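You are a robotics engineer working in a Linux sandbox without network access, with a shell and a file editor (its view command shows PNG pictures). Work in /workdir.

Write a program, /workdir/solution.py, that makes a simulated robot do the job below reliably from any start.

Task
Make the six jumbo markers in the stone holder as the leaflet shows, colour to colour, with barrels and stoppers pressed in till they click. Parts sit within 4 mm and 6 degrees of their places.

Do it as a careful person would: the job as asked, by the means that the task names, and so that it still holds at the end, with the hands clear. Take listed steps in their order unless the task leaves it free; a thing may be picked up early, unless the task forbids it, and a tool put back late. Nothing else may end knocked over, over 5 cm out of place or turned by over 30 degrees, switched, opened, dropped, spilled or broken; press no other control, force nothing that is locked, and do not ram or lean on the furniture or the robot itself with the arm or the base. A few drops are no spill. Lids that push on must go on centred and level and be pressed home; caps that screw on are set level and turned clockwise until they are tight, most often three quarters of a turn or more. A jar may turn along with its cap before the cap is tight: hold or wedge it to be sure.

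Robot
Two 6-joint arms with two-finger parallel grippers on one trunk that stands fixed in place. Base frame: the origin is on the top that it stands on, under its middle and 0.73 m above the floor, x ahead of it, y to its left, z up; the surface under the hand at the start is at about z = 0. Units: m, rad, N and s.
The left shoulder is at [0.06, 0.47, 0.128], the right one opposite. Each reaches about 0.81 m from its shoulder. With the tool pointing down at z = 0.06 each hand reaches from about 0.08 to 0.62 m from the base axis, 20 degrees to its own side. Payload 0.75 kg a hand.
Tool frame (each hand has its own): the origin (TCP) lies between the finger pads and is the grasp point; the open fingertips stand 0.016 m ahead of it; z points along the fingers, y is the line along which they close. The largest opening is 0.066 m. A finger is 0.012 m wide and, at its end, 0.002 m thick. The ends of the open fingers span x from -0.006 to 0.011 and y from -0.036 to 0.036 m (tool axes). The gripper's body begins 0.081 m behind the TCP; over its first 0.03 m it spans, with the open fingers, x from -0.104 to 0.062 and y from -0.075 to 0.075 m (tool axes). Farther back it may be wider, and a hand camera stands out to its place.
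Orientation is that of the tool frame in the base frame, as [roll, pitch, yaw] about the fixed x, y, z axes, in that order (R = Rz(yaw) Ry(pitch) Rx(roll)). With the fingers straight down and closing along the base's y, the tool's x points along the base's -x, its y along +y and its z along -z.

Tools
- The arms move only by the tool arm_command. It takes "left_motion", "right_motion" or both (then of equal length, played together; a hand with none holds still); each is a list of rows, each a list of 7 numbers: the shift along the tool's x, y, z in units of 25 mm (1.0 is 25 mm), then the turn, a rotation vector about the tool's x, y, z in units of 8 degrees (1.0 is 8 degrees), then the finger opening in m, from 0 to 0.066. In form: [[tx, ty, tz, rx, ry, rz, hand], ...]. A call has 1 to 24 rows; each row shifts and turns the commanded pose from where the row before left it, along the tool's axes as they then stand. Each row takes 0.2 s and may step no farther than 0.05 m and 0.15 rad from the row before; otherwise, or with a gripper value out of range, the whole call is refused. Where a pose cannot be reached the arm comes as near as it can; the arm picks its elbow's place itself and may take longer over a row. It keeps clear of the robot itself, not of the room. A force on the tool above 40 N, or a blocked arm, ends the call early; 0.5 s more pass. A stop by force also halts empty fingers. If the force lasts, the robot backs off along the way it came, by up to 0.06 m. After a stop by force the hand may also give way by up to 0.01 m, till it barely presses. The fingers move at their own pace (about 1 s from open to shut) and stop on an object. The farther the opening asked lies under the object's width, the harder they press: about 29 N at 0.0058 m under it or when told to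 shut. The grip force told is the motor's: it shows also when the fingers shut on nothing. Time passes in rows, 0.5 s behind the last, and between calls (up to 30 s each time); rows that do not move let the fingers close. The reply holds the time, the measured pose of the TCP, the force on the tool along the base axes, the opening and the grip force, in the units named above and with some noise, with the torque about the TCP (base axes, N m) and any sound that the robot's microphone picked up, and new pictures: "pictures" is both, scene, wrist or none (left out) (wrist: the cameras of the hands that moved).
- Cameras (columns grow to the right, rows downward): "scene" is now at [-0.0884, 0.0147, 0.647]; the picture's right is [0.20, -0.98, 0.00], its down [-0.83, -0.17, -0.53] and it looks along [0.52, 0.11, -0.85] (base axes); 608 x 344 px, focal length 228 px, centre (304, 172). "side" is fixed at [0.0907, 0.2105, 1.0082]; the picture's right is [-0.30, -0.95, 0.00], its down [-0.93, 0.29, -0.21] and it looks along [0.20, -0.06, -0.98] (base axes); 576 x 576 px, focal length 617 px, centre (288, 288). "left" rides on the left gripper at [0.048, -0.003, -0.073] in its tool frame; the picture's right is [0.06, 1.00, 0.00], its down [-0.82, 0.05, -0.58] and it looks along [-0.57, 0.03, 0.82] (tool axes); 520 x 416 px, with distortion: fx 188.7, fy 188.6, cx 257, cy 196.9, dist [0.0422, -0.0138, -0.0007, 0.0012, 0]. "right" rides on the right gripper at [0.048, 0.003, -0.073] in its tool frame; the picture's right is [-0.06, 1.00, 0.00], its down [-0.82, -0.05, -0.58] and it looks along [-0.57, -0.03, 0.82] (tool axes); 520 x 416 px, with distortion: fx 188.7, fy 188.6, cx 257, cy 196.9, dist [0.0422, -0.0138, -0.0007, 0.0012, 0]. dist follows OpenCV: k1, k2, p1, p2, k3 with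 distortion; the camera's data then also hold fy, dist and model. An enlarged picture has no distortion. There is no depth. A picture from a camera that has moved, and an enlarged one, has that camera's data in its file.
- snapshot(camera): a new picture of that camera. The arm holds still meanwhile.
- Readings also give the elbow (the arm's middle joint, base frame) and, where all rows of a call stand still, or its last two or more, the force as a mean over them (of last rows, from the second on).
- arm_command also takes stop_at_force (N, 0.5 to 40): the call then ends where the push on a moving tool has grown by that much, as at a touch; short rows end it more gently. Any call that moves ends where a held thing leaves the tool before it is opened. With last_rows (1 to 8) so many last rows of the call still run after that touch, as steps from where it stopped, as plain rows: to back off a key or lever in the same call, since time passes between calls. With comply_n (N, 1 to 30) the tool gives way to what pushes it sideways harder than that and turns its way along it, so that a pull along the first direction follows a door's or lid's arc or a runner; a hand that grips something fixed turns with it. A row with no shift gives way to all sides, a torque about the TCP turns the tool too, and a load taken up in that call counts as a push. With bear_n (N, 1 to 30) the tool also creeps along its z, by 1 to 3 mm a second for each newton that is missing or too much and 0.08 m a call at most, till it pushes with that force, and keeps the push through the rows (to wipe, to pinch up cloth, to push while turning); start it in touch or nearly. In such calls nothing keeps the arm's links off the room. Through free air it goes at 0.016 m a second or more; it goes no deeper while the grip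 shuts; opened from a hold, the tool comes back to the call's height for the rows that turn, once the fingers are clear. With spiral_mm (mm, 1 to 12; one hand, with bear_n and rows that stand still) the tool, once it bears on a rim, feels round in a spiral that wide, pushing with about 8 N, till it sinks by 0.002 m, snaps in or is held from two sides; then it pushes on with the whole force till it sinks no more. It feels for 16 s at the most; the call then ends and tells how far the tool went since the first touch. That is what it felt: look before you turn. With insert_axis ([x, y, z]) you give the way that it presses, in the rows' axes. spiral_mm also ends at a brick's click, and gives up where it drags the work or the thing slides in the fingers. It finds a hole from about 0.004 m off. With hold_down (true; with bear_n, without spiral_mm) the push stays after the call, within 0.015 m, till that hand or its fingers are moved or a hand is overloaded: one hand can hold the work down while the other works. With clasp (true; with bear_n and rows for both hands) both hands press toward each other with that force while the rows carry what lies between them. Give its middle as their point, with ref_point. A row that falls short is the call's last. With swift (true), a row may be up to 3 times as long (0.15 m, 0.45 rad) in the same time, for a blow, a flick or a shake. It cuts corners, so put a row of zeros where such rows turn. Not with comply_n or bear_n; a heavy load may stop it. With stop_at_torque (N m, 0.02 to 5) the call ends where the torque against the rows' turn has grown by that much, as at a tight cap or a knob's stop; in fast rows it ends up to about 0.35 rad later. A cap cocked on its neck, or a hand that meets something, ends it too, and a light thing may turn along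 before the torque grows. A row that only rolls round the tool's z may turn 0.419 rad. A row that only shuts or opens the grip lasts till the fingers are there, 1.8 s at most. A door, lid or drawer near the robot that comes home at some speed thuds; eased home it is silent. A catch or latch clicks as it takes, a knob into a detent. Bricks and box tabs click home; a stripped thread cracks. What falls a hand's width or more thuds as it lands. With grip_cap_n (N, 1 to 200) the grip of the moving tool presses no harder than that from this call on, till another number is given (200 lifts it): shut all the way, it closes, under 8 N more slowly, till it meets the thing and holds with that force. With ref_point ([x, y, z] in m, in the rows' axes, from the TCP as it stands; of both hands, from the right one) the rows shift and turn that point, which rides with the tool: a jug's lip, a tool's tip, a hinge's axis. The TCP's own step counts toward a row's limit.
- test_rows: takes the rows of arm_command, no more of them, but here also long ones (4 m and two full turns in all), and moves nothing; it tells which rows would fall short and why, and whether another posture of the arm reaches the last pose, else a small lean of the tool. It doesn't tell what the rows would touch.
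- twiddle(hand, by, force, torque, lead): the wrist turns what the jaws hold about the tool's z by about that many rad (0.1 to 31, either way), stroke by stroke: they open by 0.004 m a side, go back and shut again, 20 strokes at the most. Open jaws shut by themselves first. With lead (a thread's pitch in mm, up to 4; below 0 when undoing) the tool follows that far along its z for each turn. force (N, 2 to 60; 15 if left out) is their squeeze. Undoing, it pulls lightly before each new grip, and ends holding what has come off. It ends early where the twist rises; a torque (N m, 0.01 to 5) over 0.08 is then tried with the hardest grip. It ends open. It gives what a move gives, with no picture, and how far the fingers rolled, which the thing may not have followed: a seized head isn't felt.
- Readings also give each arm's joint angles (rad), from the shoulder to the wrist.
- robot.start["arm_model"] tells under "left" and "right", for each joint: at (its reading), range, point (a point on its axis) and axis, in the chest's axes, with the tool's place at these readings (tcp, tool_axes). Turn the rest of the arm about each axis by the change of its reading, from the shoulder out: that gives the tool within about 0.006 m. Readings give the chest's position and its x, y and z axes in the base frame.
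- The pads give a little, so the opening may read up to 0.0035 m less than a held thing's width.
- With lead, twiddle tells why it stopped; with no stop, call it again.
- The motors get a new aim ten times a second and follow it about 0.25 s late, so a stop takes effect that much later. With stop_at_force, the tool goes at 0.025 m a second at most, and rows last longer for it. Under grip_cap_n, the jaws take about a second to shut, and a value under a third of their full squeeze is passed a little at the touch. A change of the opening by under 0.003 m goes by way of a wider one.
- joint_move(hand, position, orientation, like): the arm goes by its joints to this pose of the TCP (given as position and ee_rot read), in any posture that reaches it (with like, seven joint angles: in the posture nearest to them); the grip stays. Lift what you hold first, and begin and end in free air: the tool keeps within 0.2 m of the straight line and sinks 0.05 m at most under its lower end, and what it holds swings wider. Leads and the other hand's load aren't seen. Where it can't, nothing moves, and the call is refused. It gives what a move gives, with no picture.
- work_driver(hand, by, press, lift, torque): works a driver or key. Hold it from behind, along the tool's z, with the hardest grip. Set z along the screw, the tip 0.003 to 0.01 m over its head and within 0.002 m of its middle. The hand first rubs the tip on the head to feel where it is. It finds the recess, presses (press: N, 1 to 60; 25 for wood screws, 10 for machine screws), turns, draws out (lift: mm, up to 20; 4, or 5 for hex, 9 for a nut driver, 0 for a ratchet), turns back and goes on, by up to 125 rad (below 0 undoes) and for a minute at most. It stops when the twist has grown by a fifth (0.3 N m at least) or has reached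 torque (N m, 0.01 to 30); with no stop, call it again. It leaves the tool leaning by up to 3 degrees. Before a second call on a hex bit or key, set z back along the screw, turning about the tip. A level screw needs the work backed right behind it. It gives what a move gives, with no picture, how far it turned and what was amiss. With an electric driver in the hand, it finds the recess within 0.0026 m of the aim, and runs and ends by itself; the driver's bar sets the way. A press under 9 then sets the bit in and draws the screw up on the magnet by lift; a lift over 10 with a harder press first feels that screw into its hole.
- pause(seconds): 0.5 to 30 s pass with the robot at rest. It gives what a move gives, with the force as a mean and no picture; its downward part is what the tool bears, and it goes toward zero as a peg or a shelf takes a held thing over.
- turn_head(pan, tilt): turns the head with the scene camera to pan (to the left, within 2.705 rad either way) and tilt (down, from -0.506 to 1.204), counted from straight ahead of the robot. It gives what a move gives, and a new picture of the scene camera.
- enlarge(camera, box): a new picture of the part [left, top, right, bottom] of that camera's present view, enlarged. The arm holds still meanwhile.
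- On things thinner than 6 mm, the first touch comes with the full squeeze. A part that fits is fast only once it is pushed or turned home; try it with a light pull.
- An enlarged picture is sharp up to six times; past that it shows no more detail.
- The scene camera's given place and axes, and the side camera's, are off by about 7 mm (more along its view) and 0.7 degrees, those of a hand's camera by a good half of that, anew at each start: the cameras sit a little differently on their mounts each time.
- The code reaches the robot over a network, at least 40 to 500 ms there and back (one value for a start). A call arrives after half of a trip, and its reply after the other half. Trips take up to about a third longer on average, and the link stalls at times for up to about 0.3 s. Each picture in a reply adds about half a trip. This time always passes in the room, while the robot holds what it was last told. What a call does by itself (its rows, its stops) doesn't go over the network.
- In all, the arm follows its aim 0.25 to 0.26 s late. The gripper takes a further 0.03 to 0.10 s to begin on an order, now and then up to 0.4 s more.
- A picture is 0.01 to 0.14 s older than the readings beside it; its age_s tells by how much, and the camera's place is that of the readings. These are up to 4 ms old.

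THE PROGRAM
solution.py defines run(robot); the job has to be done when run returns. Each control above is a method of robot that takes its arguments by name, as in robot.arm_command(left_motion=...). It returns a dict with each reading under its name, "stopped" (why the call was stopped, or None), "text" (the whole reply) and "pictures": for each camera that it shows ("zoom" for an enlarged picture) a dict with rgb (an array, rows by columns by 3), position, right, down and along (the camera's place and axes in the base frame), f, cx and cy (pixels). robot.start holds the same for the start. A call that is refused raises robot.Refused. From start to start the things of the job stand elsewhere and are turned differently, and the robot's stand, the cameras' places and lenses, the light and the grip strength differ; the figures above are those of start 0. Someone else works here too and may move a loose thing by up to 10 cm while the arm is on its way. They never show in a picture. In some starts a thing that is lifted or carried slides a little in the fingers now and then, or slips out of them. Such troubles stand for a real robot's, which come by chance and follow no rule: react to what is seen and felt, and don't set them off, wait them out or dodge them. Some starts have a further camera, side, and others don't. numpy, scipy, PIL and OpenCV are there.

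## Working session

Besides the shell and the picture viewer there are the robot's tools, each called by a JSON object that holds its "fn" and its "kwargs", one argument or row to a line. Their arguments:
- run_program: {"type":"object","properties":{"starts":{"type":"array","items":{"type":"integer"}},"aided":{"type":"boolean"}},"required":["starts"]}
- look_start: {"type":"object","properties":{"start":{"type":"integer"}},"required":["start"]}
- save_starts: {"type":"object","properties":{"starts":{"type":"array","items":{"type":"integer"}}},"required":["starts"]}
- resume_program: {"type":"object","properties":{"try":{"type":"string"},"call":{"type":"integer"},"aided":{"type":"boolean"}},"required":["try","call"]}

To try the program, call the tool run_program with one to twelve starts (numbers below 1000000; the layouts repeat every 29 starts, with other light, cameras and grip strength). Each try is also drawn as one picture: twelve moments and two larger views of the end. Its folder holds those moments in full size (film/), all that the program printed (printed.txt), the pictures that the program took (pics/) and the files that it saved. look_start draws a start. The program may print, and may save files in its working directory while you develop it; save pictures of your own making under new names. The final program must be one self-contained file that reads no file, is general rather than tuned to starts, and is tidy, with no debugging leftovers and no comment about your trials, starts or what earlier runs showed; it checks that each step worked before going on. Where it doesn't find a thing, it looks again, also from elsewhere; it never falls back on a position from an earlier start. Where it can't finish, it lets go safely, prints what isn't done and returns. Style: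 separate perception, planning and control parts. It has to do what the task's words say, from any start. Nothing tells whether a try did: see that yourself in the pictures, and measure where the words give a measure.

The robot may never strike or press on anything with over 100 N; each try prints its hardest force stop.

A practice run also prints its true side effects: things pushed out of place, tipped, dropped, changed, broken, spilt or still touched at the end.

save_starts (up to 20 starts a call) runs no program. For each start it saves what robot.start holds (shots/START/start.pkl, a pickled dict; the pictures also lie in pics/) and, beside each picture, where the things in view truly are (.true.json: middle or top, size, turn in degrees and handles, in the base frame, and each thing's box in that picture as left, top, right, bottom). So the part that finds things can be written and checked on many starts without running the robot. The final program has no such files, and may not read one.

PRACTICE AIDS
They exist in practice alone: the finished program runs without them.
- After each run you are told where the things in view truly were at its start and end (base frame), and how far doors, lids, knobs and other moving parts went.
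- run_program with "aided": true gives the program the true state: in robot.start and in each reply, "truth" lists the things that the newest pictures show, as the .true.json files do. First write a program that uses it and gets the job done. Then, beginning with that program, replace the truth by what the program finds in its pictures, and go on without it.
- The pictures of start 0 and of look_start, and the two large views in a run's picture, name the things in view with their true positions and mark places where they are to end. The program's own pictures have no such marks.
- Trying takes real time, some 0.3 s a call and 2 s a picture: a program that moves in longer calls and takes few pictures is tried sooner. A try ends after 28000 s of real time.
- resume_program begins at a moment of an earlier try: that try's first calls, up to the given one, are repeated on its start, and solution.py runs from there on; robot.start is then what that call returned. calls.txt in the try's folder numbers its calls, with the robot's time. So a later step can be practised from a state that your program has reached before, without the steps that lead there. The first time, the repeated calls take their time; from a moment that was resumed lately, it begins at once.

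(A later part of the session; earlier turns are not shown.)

```bash
cd /workdir && ls && wc -l src/*.py && cat dev/build.sh
```

```text
__pycache__
dev
old
pics
runs
shots
solution.py
src
start0
    96 src/a_geom.py
   217 src/b_model.py
   376 src/c_vision.py
   234 src/d1_survey.py
   174 src/d2_eye.py
   356 src/e_plan.py
   133 src/f_arm.py
   288 src/g_hand.py
   131 src/h_job.py
  2005 total
#!/bin/bash
# usage: build.sh        -> final program (DEV lines stripped);  build.sh dev [extra files] -> with tracing
cd /workdir
if [ "$1" = dev ]; then shift; cat src/*.py dev/dbg.py "$@" > solution.py; else cat src/*.py | grep -v '# DEV$' > solution.py; fi
python3 -m py_compile solution.py && wc -l solution.py
```

```bash
cd /workdir && cat src/a_geom.py src/b_model.py
```

```text
"""Make six jumbo markers in the stone holder: all barrels, then the ink cores, then the stoppers.

Perception finds the things with the head's camera and measures them closely with the hands' cameras.
Planning chooses the arm, the grasp and the way. Control moves the arms and checks each step.
"""
from contextlib import suppress
from dataclasses import dataclass

import cv2
import numpy as np
from scipy.optimize import linear_sum_assignment
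from scipy.spatial.transform import Rotation

# ======================================================================================
# Geometry
# ======================================================================================

UP = np.array([0.0, 0.0, 1.0])
LEVEL = np.array([1.0, 1.0, 0.0])
norm = np.linalg.norm


def unit(v):
    return v / np.maximum(norm(v, axis=-1, keepdims=True), 1e-12)


def turn(rotvec):
    """The rotation matrix of a rotation vector, or of each of many."""
    return Rotation.from_rotvec(rotvec).as_matrix()


def rotvec_of(matrix):
    return Rotation.from_matrix(matrix).as_rotvec()


def angle_between(a, b):
    return np.arctan2(norm(np.cross(a, b)), a @ b)


def turn_onto(a, b):
    """The smallest rotation that takes direction a to direction b."""
    return turn(unit(np.cross(a, b)) * angle_between(a, b))


def attitude(axis):
    """A rotation with this z axis and a level y axis."""
    heading, tilt = np.arctan2(axis[1], axis[0]), np.arctan2(norm(axis[:2]), axis[2])
    return Rotation.from_euler("ZY", [heading, tilt]).as_matrix()


def lattice(*spans_and_steps):
    """Grid points about the origin, with a (span, step) for each dimension."""
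    axes = [np.arange(-round(span / step), round(span / step) + 1) * step for span, step in spans_and_steps]
    return np.stack(np.meshgrid(*axes, indexing="ij"), -1).reshape(-1, len(axes))


class Pose:
    """A rigid transform, or a stack of them: position p and rotation R."""

    def __init__(self, p=(0.0, 0.0, 0.0), R=None):
        self.p = np.array(p, float)
        self.R = np.eye(3) if R is None else np.array(R, float)

    def __matmul__(self, other):
        return Pose(self(other.p), self.R @ other.R)

    def __call__(self, points):
        return np.einsum("...ij,...j->...i", self.R, points) + self.p

    def __getitem__(self, which):
        return Pose(self.p[which], self.R[which])

    def inverse(self):
        back = Pose(R=self.R.swapaxes(-1, -2))
        return Pose(-back(self.p), back.R)

    def shifted(self, shift):
        p = self.p + shift
        return Pose(p, np.broadcast_to(self.R, p.shape + (3,)))

    def turned(self, R, about):
        return Pose(about + R @ (self.p - about), R @ self.R)

    @property
    def axis(self):
        return self.R[..., 2]

    @property
    def yaw(self):
        return np.arctan2(self.R[1, 0], self.R[0, 0])


def on_table(x, y, yaw=0.0):
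    return Pose((x, y, 0.0), turn(UP * yaw))


# ======================================================================================
# The things of the job
# ======================================================================================

COLOURS = ("red", "orange", "yellow", "green", "blue", "purple")
DARK, PALE = 6, 7  # kinds of outline beside the six paints: darker inside, greyer inside
OWN = -1           # stands for the paint of the part itself

MIDDLE = np.array([0.25, 0.0, 0.0])        # of the table between the arms
TIP = 0.016                                # how far the fingertips stand ahead of the grip's origin
PINCH = np.array([0.0, 0.0, TIP - 0.004])  # where the pads meet a part's axis, in the grip's frame


class Trouble(Exception):
    """A step did not go as planned."""


@dataclass(frozen=True)
class Piece:
    """A convex solid of revolution: (radius, height) corners from the top down."""
    corners: tuple
    look: int = OWN
    ends: tuple = (True, True)  # whether its top and bottom rims show as outlines


@dataclass(frozen=True)
class Shape:
    """A part's form and how it is handled. Heights are counted from its top."""
    name: str
    length: float
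    radius: float
    pieces: tuple
    bore: float = 0.0
    pinches: tuple = (0.0,)  # how far under its top the fingers may take it, the best first
    entry: float = 0.0       # how deep its tip is led into the part below
    clicks: bool = False

    @property
    def tip(self):
        return -self.length * UP


CAP = Shape("cap", 0.012, 0.0119, (Piece(((0.0119, 0.0), (0.0119, -0.012))),), bore=0.0069)
BARREL = Shape("barrel", 0.130, 0.0095, (
    Piece(((0.0095, 0.0), (0.0095, -0.100))),
    Piece(((0.0061, -0.100), (0.0061, -0.112), (0.0035, -0.123)), PALE, (False, False))),
    bore=0.0069, pinches=(0.016, 0.055), entry=0.030, clicks=True)
CORE = Shape("ink core", 0.085, 0.006, (
    Piece(((0.0045, 0.0), (0.0059, -0.0016), (0.0059, -0.022))),
    Piece(((0.0061, -0.022), (0.0061, -0.063)), PALE, (False, False)),
    Piece(((0.0059, -0.063), (0.0059, -0.0834), (0.0045, -0.085)))),
    pinches=(0.016, 0.034), entry=0.036)
STOPPER = Shape("stopper", 0.021, 0.0095, (
    Piece(((0.008, 0.0), (0.0095, -0.0015), (0.0095, -0.012))),
    Piece(((0.0064, -0.012), (0.0064, -0.0196), (0.0053, -0.021)), OWN, (False, True))),
    pinches=(0.005,), entry=0.009, clicks=True)

GOES_INTO = {BARREL: CAP, CORE: BARREL, STOPPER: BARREL}
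FITTED_TOP = {CAP: 0.041, BARREL: 0.141, CORE: 0.130, STOPPER: 0.153}
RACKED_TOP = {BARREL: 0.136, CORE: 0.089}
FOOT = 0.015  # a part leans about a point so deep in its hole


@dataclass(eq=False)
class Block:
    """The holder or a rack: a box on the table with a grid of holes in its top."""
    name: str
    size: tuple
    holes: np.ndarray
    hole_radius: float
    rim: float   # the height at which its parts come out of their holes
    play: float  # how far they tend to lean
    pose: Pose = None

    def hole(self, index, height=None):
        return self.pose(np.r_[self.holes[index], self.size[2] if height is None else height])

    def covers(self, points, margin=0.0):
        return (abs(self.pose.inverse()(points)[..., :2]) < np.array(self.size[:2]) / 2 + margin).all(-1)

    def leaning(self, points):
        """How points on its parts move when each of them leans, about x and then about y."""
        levers = points[:, None] - self.pose(np.c_[self.holes, np.full(len(self.holes), self.rim - FOOT)])
        levers *= ((norm(levers * LEVEL, axis=2) < 0.016) & (levers[..., 2] > FOOT + 0.0005))[..., None]
        return self.play * np.hstack([np.cross(axis, levers) for axis in np.eye(3)[:2]]).swapaxes(1, 2)


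@dataclass(eq=False)
class Part:
    """A cap, barrel, core or stopper. Its pose is that of its top, with z up along it."""
    shape: Shape
    colour: int
    block: Block = None   # the block that it stands in; without one, local is in the world's frame
    hole: int = None
    local: Pose = None    # None while it is held, is inside its barrel or has not been found
    fitted: bool = False
    not_at: tuple = ()    # spots where it was thought to be and could not be had
    last_seen: tuple = tuple(MIDDLE)

    @property
    def name(self):
        return f"{COLOURS[self.colour]} {self.shape.name}"

    @property
    def pose(self):
        return self.block.pose @ self.local if self.block else self.local

    @property
    def upright(self):
        return abs(self.pose.axis[2]) > 0.9

    def put(self, pose, block=None, hole=None):
        self.block, self.hole = block, hole
        self.local = block.pose.inverse() @ pose if block else pose

    def lose(self, spot):
        self.put(None)
        self.fitted, self.last_seen = False, spot

    def doubt_place(self):
        middle = self.pose(self.shape.tip / 2)
        self.not_at += (middle,)
        self.lose(middle)

    def stand_in(self, block, hole, top):
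        self.block, self.hole, self.local = block, hole, Pose(np.r_[block.holes[hole], top])


@dataclass
class Seat:
    """A place to set a part: its pose when the fingers let go, and how deep it is then in a hole."""
    pose: Pose
    depth: float = 0.0
    block: Block = None
    hole: int = None
    host: Part = None     # the cap or barrel that it goes into


def grid(columns, rows, pitch):
    return np.array([((i - (columns - 1) / 2) * pitch, (j - (rows - 1) / 2) * pitch)
                     for j in range(rows) for i in range(columns)])


def resting(shape, spot, axis):
    """The pose of a part that stands or lies with its middle over this spot of a level surface."""
    height = shape.length / 2 if abs(axis[2]) > 0.5 else shape.radius
    return Pose(spot + height * UP + shape.length / 2 * axis, attitude(axis))


def level_directions(count):
    angles = np.arange(count) * 2 * np.pi / count
    return np.c_[np.cos(angles), np.sin(angles), np.zeros(count)]


class World:
    """What is known of where everything is, in the frame in which the head's camera sees it."""

    def __init__(self):
        self.holder = Block("holder", (0.27, 0.08, 0.029), grid(6, 1, 0.042), 0.0, FITTED_TOP[CAP], 0.015)
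        self.racks = {CORE: Block("core rack", (0.150, 0.196, 0.026), grid(3, 4, 0.048), 0.0074, 0.026, 0.015),
                      BARREL: Block("barrel rack", (0.150, 0.100, 0.036), grid(3, 2, 0.048), 0.0074, 0.036, 0.006)}
        self.parts = {(shape, colour): Part(shape, colour, fitted=shape is CAP)
                      for shape in (CAP, BARREL, CORE, STOPPER) for colour in range(6)}
        self.leaflet = None                 # the two ends of its foot
        self.bare_spots = np.zeros((0, 3))  # where the table shows with nothing on it

    def blocks(self):
        return [block for block in (self.holder, *self.racks.values()) if block.pose]

    def located(self):
        return [part for part in self.parts.values() if part.local]

    def block_beside(self, spot, within=0.06):
        return min((block for block in self.blocks() if block.covers(spot, within)),
                   key=lambda block: norm(spot - block.pose.p), default=None)

    def with_parts(self, block):
        return [block] + [part for part in self.located() if part.block is block]

    def free_holes(self, block):
        taken = {part.hole for part in self.located() if part.block is block}
        return [i for i in range(len(block.holes)) if i not in taken]

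    def behind_leaflet(self, points):
        if self.leaflet is None:
            return np.zeros(points.shape[:-1], bool)
        left, right = self.leaflet
        along = (points - right) @ (left - right) / norm(left - right) ** 2
        return (abs(along - 0.5) < 0.53) & ((points - right) @ unit(np.cross(left - right, UP)) > 0.02)

    def host(self, part):
        return self.parts[GOES_INTO[part.shape], part.colour]

    def is_due(self, part):
        """Whether a part has yet to be fitted and all before it in its marker has been."""
        before = self.parts[CORE, part.colour] if part.shape is STOPPER else self.host(part)
        return before.fitted and not part.fitted

    def in_seat(self, part):
        """Whether a part stands with its tip in its own cap or barrel."""
        tip = part.pose(part.shape.tip) - self.host(part).pose.p
        return part.upright and norm(tip * LEVEL) < 0.007 and -part.shape.entry - 0.005 < tip[2] < 0.002

    def final_seat(self, part):
        host, shape = self.host(part), part.shape
        return Seat(host.pose.shifted((shape.length - shape.entry) * host.pose.axis),
                    shape.entry, self.holder, part.colour, host)

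    def rack_seats(self, part):
        rack = self.racks.get(part.shape)
        if not rack or not rack.pose:
            return []
        top = RACKED_TOP[part.shape] + 0.003
        return [Seat(Pose(rack.hole(i, top)), rack.size[2] + part.shape.length - top, rack, i)
                for i in self.free_holes(rack)]
```

```bash
cd /workdir && cat src/c_vision.py
```

```text
# ======================================================================================
# Perception: fitting outlines to pictures
# ======================================================================================

# Colours as shares of red, green and blue. Shade and sheen move a paint along the line to the table's wood.
WOOD = np.array([0.43, 0.34, 0.23], np.float32)
PAINTS = np.array([(0.76, 0.14, 0.10), (0.66, 0.29, 0.05), (0.53, 0.44, 0.03),
                   (0.19, 0.59, 0.22), (0.14, 0.26, 0.60), (0.37, 0.16, 0.47)], np.float32)
HUES = unit(PAINTS - WOOD)
NARROW = np.array([2.0, 2.0, 2.0, 0.7, 1.5, 1.0], np.float32)     # how much a step aside of that line counts
FAINTEST = np.array([0.13, 0.13, 0.11, 0.10, 0.22, 0.11], np.float32)  # the least tint of a painted pixel
EDGE_NOISE = 0.5  # pixels
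EDGE_VOTES = 80   # neighbouring edge points err alike, so an outline counts as so many of them at most


def soft(x, width):
    return np.clip(x / width + 0.5, 0.0, 1.0)


def shares(rgb):
    return (rgb + 0.01 * WOOD) / (rgb.sum(-1, keepdims=True) + 0.01)


def tint(rgb, paint):
    """How far a colour lies from the wood's toward a paint's."""
    away = shares(rgb) - WOOD
    along = (away * HUES[paint]).sum(-1)
    return np.maximum(along - NARROW[paint] * np.sqrt(np.maximum((away ** 2).sum(-1) - along ** 2, 0.0)), -0.03)


def white_balanced(rgb):
    """The picture with the table's wood brought to its usual colour."""
    colours = shares(rgb[::6, ::6].reshape(-1, 3))
    wooden = colours[(norm(colours - WOOD, axis=1) < 0.085) & (rgb[::6, ::6].max(-1).ravel() > 0.25)]
    return rgb * np.clip(WOOD / np.median(np.vstack([wooden, WOOD]), axis=0), 0.88, 1.12)


class View:
    """An undistorted picture, its camera as stated, and where it shows each paint and where it is dark."""

    def __init__(self, picture):
        self.rgb = white_balanced(picture["rgb"].astype(np.float32) / 255)
        self.height, self.width = self.rgb.shape[:2]
        self.f = picture["f"]
        self.centre = np.array([picture["cx"], picture["cy"]]) - 0.5
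        axes = np.column_stack([picture["right"], picture["down"], picture["along"]])
        self.stated = Pose(picture["position"], Rotation.from_matrix(axes).as_matrix())
        self.smooth = cv2.GaussianBlur(self.rgb, (0, 0), 0.7)
        _, self.saturation, self.value = cv2.split(cv2.cvtColor(self.smooth, cv2.COLOR_RGB2HSV))
        layers = [soft(tint(self.smooth, paint) - FAINTEST[paint], 0.06) * soft(self.value - 0.055, 0.03)
                  for paint in range(6)]
        layers.append(soft(0.55 - self.value / np.median(self.value), 0.2))
        self.paints = np.array([cv2.blur(layer.astype(np.float32), (3, 3)) for layer in layers])
        self.masked = np.zeros(self.rgb.shape[:2], np.uint8)  # pixels that the fingers cover

    def pixels(self, camera, points):
        local = (points - camera.p) @ camera.R
        return local[..., :2] / np.maximum(local[..., 2:], 1e-3) * self.f + self.centre

    def inside(self, pixels, margin=3):
        return ((pixels > margin) & (pixels < np.array([self.width, self.height]) - 1 - margin)).all(-1)

    def lookup(self, image, pixels, layer=None):
        column = np.clip(np.rint(pixels[..., 0]), 0, self.width - 1).astype(int)
        row = np.clip(np.rint(pixels[..., 1]), 0, self.height - 1).astype(int)
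        return image[row, column] if layer is None else image[layer, row, column]

    def shows(self, camera, points):
        pixels = self.pixels(camera, points)
        ahead = (points - camera.p) @ camera.axis > 0.02
        return ahead & self.inside(pixels) & (self.lookup(self.masked, pixels) == 0)


class Outline:
    """Points on expected edges, with their tangents, outward directions and kinds."""

    def __init__(self, strokes=()):
        strokes = [s for s in strokes if len(s[0])]
        self.points, self.tangents, self.outward = (
            np.vstack([s[i] for s in strokes]) if strokes else np.zeros((0, 3)) for i in range(3))
        self.kinds = np.repeat([s[3] for s in strokes], [len(s[0]) for s in strokes]).astype(int)

    def __len__(self):
        return len(self.points)

    def __getitem__(self, which):
        chosen = Outline()
        for name, values in vars(self).items():
            setattr(chosen, name, values[which])
        return chosen


def arc(centre, e1, e2, radius, start, end, count):
    angles = (start + (np.arange(count) + 0.5) / max(count, 1) * (end - start))[:, None]
    radial = np.cos(angles) * e1 + np.sin(angles) * e2
    return centre + radius * radial, np.cos(angles) * e2 - np.sin(angles) * e1, radial


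def segment(a, b, outward, count):
    steps = ((np.arange(count) + 0.5) / max(count, 1))[:, None]
    return a + steps * (b - a), np.tile(unit(b - a), (count, 1)), np.tile(outward, (count, 1))


def part_strokes(part, pose, eye, f):
    """The silhouette of a part seen from eye, and the rim of its bore."""
    axis, toward = pose.axis, eye - pose.p
    eye_height = toward @ axis
    eye_radius = max(norm(toward - eye_height * axis), 1e-6)
    e1 = unit(toward - eye_height * axis)
    e2 = np.cross(axis, e1)
    density = min(f / norm(toward) / 3.0, 900.0)
    strokes = []
    # Seen from close by, the shaded plug of a standing stopper is lost beside the bright rim of its head.
    in_shade = part.shape is STOPPER and axis[2] > 0.9 and norm(toward) < 0.35
    for piece in part.shape.pieces[:1 if in_shade else None]:
        kind = part.colour if piece.look == OWN else piece.look
        corners = piece.corners
        limits = [np.pi if eye_height > corners[0][1] else 0.0]  # each face shows up to this angle
        for (r0, z0), (r1, z1) in zip(corners, corners[1:]):
            slope = (r1 - r0) / (z0 - z1)
            limit = np.arccos(np.clip((r0 - slope * (eye_height - z0)) / eye_radius, -1, 1))
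            limits.append(limit)
            if 0.2 < limit < np.pi - 0.2:
                seen = (z0 - z1) * eye_radius / norm(toward - axis * (z0 + z1) / 2)
                for side in (1, -1):
                    radial = np.cos(limit) * e1 + side * np.sin(limit) * e2
                    strokes.append((*segment(pose.p + r0 * radial + z0 * axis, pose.p + r1 * radial + z1 * axis,
                                             radial, int(min(seen * density, 45))), kind))
        limits.append(np.pi if eye_height < corners[-1][1] else 0.0)
        for i, (radius, height) in enumerate(corners):
            if (i == 0 and not piece.ends[0]) or (i == len(corners) - 1 and not piece.ends[1]):
                continue
            count = int(round(abs(limits[i] - limits[i + 1]) * max(radius * density, 3.0)))
            for side in (1, -1):
                strokes.append((*arc(pose.p + height * axis, e1, side * e2, radius,
                                     limits[i], limits[i + 1], count), kind))
    if part.shape.bore and eye_height > 0.25 * eye_radius:
        count = max(12, int(2 * np.pi * part.shape.bore * density))
        strokes.append((*arc(pose.p, e1, e2, part.shape.bore, 0, 2 * np.pi, count), DARK))
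    return strokes


def block_strokes(block, free_holes, eye):
    """The far edges of the grey holder, or a wooden rack's empty holes and the top edges of its shaded sides."""
    pose, wooden = block.pose, block.hole_radius > 0
    strokes = [(*arc(block.hole(i), pose.R[:, 0], pose.R[:, 1], block.hole_radius, 0, 2 * np.pi, 16), DARK)
               for i in free_holes if wooden]
    corners = pose(np.array([(-1, -1, 2), (1, -1, 2), (1, 1, 2), (-1, 1, 2)]) * block.size / 2)
    for a, b in zip(corners, np.roll(corners, -1, 0)):
        outward = unit(np.cross(b - a, UP))
        if wooden and (eye - a) @ outward > 0.35 * (eye - a)[2]:
            strokes.append((*segment(a, b, -outward, int(norm(b - a) / 0.006)), DARK))
        elif not wooden and (eye - a) @ outward < 0:
            strokes.append((*segment(a, b, outward, int(norm(b - a) / 0.005)), PALE))
    return strokes


def finger_strokes(opening):
    """The edges of both fingertips in the grip's frame."""
    strokes = []
    for side in (-1, 1):
        near, far, back, outer, outer_back = (
            np.array([x, side * (opening / 2 + y), TIP + z]) for x, y, z in (
                (0.0048, 0.0, 0.0), (-0.0048, 0.0, 0.0), (-0.0130, 0.0022, -0.02),
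                (0.0048, 0.0015, 0.0), (0.0085, 0.0108, -0.02)))
        inward = np.array([0.0, -side, 0.0])
        strokes += [(*segment(near, far, inward, 12), DARK), (*segment(far, back, inward, 20), DARK),
                    (*segment(outer, outer_back, UP - inward, 24), DARK)]
    return strokes


def mask_fingers(view, mount, opening):
    """Mark the pixels that the fingers cover; mount is the camera's pose in the grip's frame."""
    for side in (-1, 1):
        corners = np.array([(x, side * (opening / 2 + y), TIP + z) for x, y, z in (
            (0.006, -0.001, 0.001), (-0.006, -0.001, 0.001), (0.006, 0.003, 0.001), (-0.03, 0.003, -0.06),
            (0.017, 0.032, -0.055), (0.017, 0.09, -0.055), (-0.03, 0.09, -0.06))])
        cv2.fillConvexPoly(view.masked, cv2.convexHull(view.pixels(mount, corners).astype(np.int32)), 1)


def hidden(points, eye, solids, blocks=(), swell=0.0):
    """Which points lie behind or within the blocks or the (shape, pose) solids, swollen by so much."""
    covered = np.zeros(len(points), bool)
    for shape, pose in solids:
        start = (eye - pose.p) @ pose.R
        rays = (points - eye) @ pose.R
        for piece in shape.pieces:
            radius = max(r for r, _ in piece.corners) - 0.0004 + swell
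            top, bottom = piece.corners[0][1] - 0.0015 + swell, piece.corners[-1][1] + 0.001 - swell
            a = np.maximum((rays[:, :2] ** 2).sum(1), 1e-12)
            b = rays[:, :2] @ start[:2]
            root = np.sqrt(np.maximum(b * b - a * (start[:2] @ start[:2] - radius ** 2), 0.0))
            levels = (np.array([[top], [bottom]]) - start[2]) / (rays[:, 2] + 1e-12)
            enter = np.maximum((-b - root) / a, levels.min(0))
            leave = np.minimum((-b + root) / a, levels.max(0))
            covered |= (enter < leave) & (enter < 1.0) & (leave > 0.0)
    for block in blocks:
        half = np.array(block.size) / 2
        start = (eye - block.pose.p) @ block.pose.R - UP * half[2]
        rays = (points - eye) @ block.pose.R + 1e-12
        faces = np.array([(half - 0.0005 - start) / rays, (0.0005 - half - start) / rays])
        enter, leave = faces.min(0).max(1), faces.max(0).min(1)
        covered |= (enter < leave) & (enter < 1.0) & (leave > 0.0)
    return covered


def sample(image, pixels):
    pixels = pixels.astype(np.float32)
    return cv2.remap(image, pixels[..., 0], pixels[..., 1], cv2.INTER_LINEAR, borderMode=cv2.BORDER_REPLICATE)


def find_edges(view, camera, outline, reach):
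    """Search across each outline point for its edge: the pixel found, the normal and whether it was found."""
    expected = view.pixels(camera, outline.points)
    along = view.pixels(camera, outline.points + 1e-4 * outline.tangents) - expected
    normals = np.c_[-along[:, 1], along[:, 0]] / (norm(along, axis=1, keepdims=True) + 1e-12)
    outward = view.pixels(camera, outline.points + 1e-4 * outline.outward) - expected
    normals *= np.where((normals * outward).sum(1, keepdims=True) < 0, -1.0, 1.0)
    offsets = np.arange(-reach - 5, reach + 5.01, 0.5)
    rungs = expected[:, None] + offsets[None, :, None] * normals[:, None]
    colours, smooth = sample(view.rgb, rungs), sample(view.smooth, rungs)
    _, saturation, value = cv2.split(cv2.cvtColor(smooth, cv2.COLOR_RGB2HSV))
    kinds = outline.kinds[:, None]
    painted = tint(smooth, np.minimum(kinds, 5)) * soft(value - 0.045, 0.03)
    likeness = np.select([kinds == DARK, kinds == PALE], [-np.log(value + 0.05) / 0.35, -saturation / 0.35], painted / 0.08)

    middle = np.arange(10, len(offsets) - 10)
    before, after = colours[:, middle - 2], colours[:, middle + 2]
    contrast = norm(after - before, axis=2) / (norm(after + before, axis=2) / 2 + 0.08)
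    fitting = np.maximum(likeness[:, middle - 5], likeness[:, middle - 10]) - likeness[:, middle + 5]
    score = np.minimum(fitting, 1) * (fitting > 0.4) * contrast * np.exp(-0.5 * (offsets[middle] / reach) ** 2)
    best = middle[score.argmax(1)]

    rows, window = np.arange(len(best))[:, None], best[:, None] + np.arange(-4, 5)
    profile = colours[rows, window]
    slopes = np.einsum("ijk,ik->ij", np.diff(profile, axis=1), profile[:, -1] - profile[:, 0])
    slopes = np.maximum(slopes - 0.15 * slopes.max(1, keepdims=True), 0)
    shift = offsets[best] + slopes @ (np.arange(-4, 4) + 0.5) * 0.5 / (slopes.sum(1) + 1e-9)
    found = expected + shift[:, None] * normals
    return found, normals, (score.max(1) > 0.04) & view.inside(found)


@dataclass
class Fit:
    """A camera pose that lays an outline on a picture's edges."""
    camera: Pose
    outline: Outline
    matched: np.ndarray      # per outline point: its edge was found where the pose puts it

    def count(self):
        return int(self.matched.sum())

    def share(self):
        return self.count() / max(len(self.outline), 1)

    def merit(self):
        """The share, made less where it rests on few points."""
        return self.count() / (len(self.outline) + 6)

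    def worth(self):
        """The points that match, less most of those that do not."""
        return self.count() - 0.7 * (len(self.outline) - self.count())


def rigid(points):
    return np.zeros((len(points), 3, 0))


def fit_camera(view, camera, outline_from, slack, reaches, pivot=None, prior=None, play=rigid):
    """Move the camera until outline_from(camera) lies on the picture's edges, sought within each reach in turn.

    slack is how far (m, then rad about the pivot) the result is expected to lie from the prior pose.
    play(points) gives further ways in which the points may have moved, each by as much as is to be expected.
    """
    prior = prior or camera
    pivot = camera.p if pivot is None else pivot
    played = np.zeros(play(np.zeros((1, 3))).shape[2])
    stiffness = np.r_[1.0 / np.repeat(slack, 6 // len(slack)) ** 2, np.ones(len(played))]
    for reach in reaches:
        outline = outline_from(camera)
        if len(outline) < 8:
            return Fit(camera, outline, np.zeros(len(outline), bool))
        ways = play(outline.points)
        outline.points = outline.points + ways @ played
        found, normals, valid = find_edges(view, camera, outline, reach)
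        for _ in range(4):
            misses = ((found - view.pixels(camera, outline.points)) * normals).sum(1)
            local = (outline.points - camera.p) @ camera.R
            gradient = np.c_[normals, -(normals * local[:, :2]).sum(1) / local[:, 2]] * view.f / local[:, 2:]
            gradient = gradient @ camera.R.T
            jacobian = np.c_[-gradient, np.cross(gradient, outline.points - pivot), np.einsum("ij,ijk->ik", gradient, ways)]
            weights = valid / (1 + (misses / (0.3 * reach)) ** 2) * min(1.0, EDGE_VOTES / len(outline)) / EDGE_NOISE ** 2
            back = prior @ camera.inverse()
            pull = np.r_[back(pivot) - pivot, rotvec_of(back.R), -played]
            normal = jacobian.T @ (jacobian * weights[:, None]) + np.diag(stiffness)
            step = np.linalg.solve(normal, jacobian.T @ (weights * misses) + stiffness * pull)
            camera = camera.turned(turn(step[3:6]), pivot).shifted(step[:3])
            outline.points, played = outline.points + ways @ step[6:], played + step[6:]
    return Fit(camera, outline, valid & (np.abs(misses) < 1.0))


def best_shift(view, camera, outline, shifts, depth=0.003):
    """Of these shifts of an outline, the one that leaves most paint inside and least outside; and its score."""
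    painted = outline.kinds < DARK
    outline = outline[painted if painted.any() else outline.kinds == DARK]
    outline = outline[::max(1, len(outline) // 100)]
    if not len(outline):
        return np.zeros(3), 0.0
    score = -0.2 * norm(shifts, axis=1)
    for sign in (1, -1):
        pixels = view.pixels(camera, (outline.points - sign * depth * outline.outward)[None] + shifts[:, None])
        score += sign * (view.lookup(view.paints, pixels, outline.kinds[None]) * view.inside(pixels)).mean(1)
    return shifts[score.argmax()], score.max()


def solids_of(parts):
    return [(part.shape, part.pose) for part in parts]


def visible(view, camera, world, outline, but=None, also_hiding=()):
    """Which points of an outline the picture shows: not hidden, and not set against their own paint."""
    parts = [part for part in world.located() if part is not but]
    shown = view.shows(camera, outline.points)
    shown &= ~hidden(outline.points, camera.p, solids_of(parts) + list(also_hiding), world.blocks())
    beyond = camera.p + 3 * (outline.points + 0.001 * outline.outward - camera.p)
    for colour in set(outline.kinds[shown]):
        painted = shown & (outline.kinds == colour)
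        shown[painted] = ~hidden(beyond[painted], camera.p, solids_of(part for part in parts if part.colour == colour))
    return shown


def world_outline(view, camera, world, things, also_hiding=()):
    """The visible outline of these parts and blocks."""
    strokes = []
    for thing in things:
        if isinstance(thing, Block):
            strokes += block_strokes(thing, world.free_holes(thing), camera.p)
        elif view.inside(view.pixels(camera, thing.pose.p), -250):
            strokes += part_strokes(thing, thing.pose, camera.p, view.f)
    outline = Outline(strokes)
    outline = outline[view.shows(camera, outline.points)]
    return outline[visible(view, camera, world, outline, None, also_hiding)]


def part_outline(view, camera, part, pose):
    """A part's outline as far as it lies in the picture and the part itself does not hide it."""
    outline = Outline(part_strokes(part, pose, camera.p, view.f))
    return outline[view.inside(view.pixels(camera, outline.points))
                   & ~hidden(outline.points, camera.p, [(part.shape, pose)])]


def fit_mount(view, stated, opening):
    """The camera's pose in the grip's frame, from the fingertips in its picture."""
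    outline = Outline(finger_strokes(opening))
    shifts = lattice((0.016, 0.001), (0.012, 0.001), (0.018, 0.002))
    light = np.log(view.value + 0.03)
    few = outline[::3]
    outside, inside = (view.lookup(light, view.pixels(stated, (few.points + d * few.outward)[None] - shifts[:, None]))
                       for d in (0.001, -0.001))
    start = stated.shifted(shifts[np.argmax(np.clip(outside - inside, -1, 0.7).sum(1))])
    return fit_camera(view, start, lambda camera: outline[view.shows(camera, outline.points)],
                      (0.02, 0.002), (6, 4, 3, 2))


def fit_part(view, camera, part, pose, slack, pivot, shown):
    """Fit one part's pose, starting from pose, to those of its outline's points that shown(outline) lets through."""
    def outline_from(moved):
        outline = part_outline(view, moved, part, pose)
        placed = outline[:]
        placed.points = (camera @ moved.inverse())(outline.points)
        return outline[shown(placed)]

    reaches = np.clip(np.rint(np.array([0.003, 0.002, 0.001, 0.0, 0.0]) * view.f / norm(pose.p - camera.p)), 2, 10)
    fit = fit_camera(view, camera, outline_from, slack, reaches, pivot)
    moved = camera @ fit.camera.inverse() @ pose
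    return Pose(moved.p, attitude(moved.axis)), fit
```

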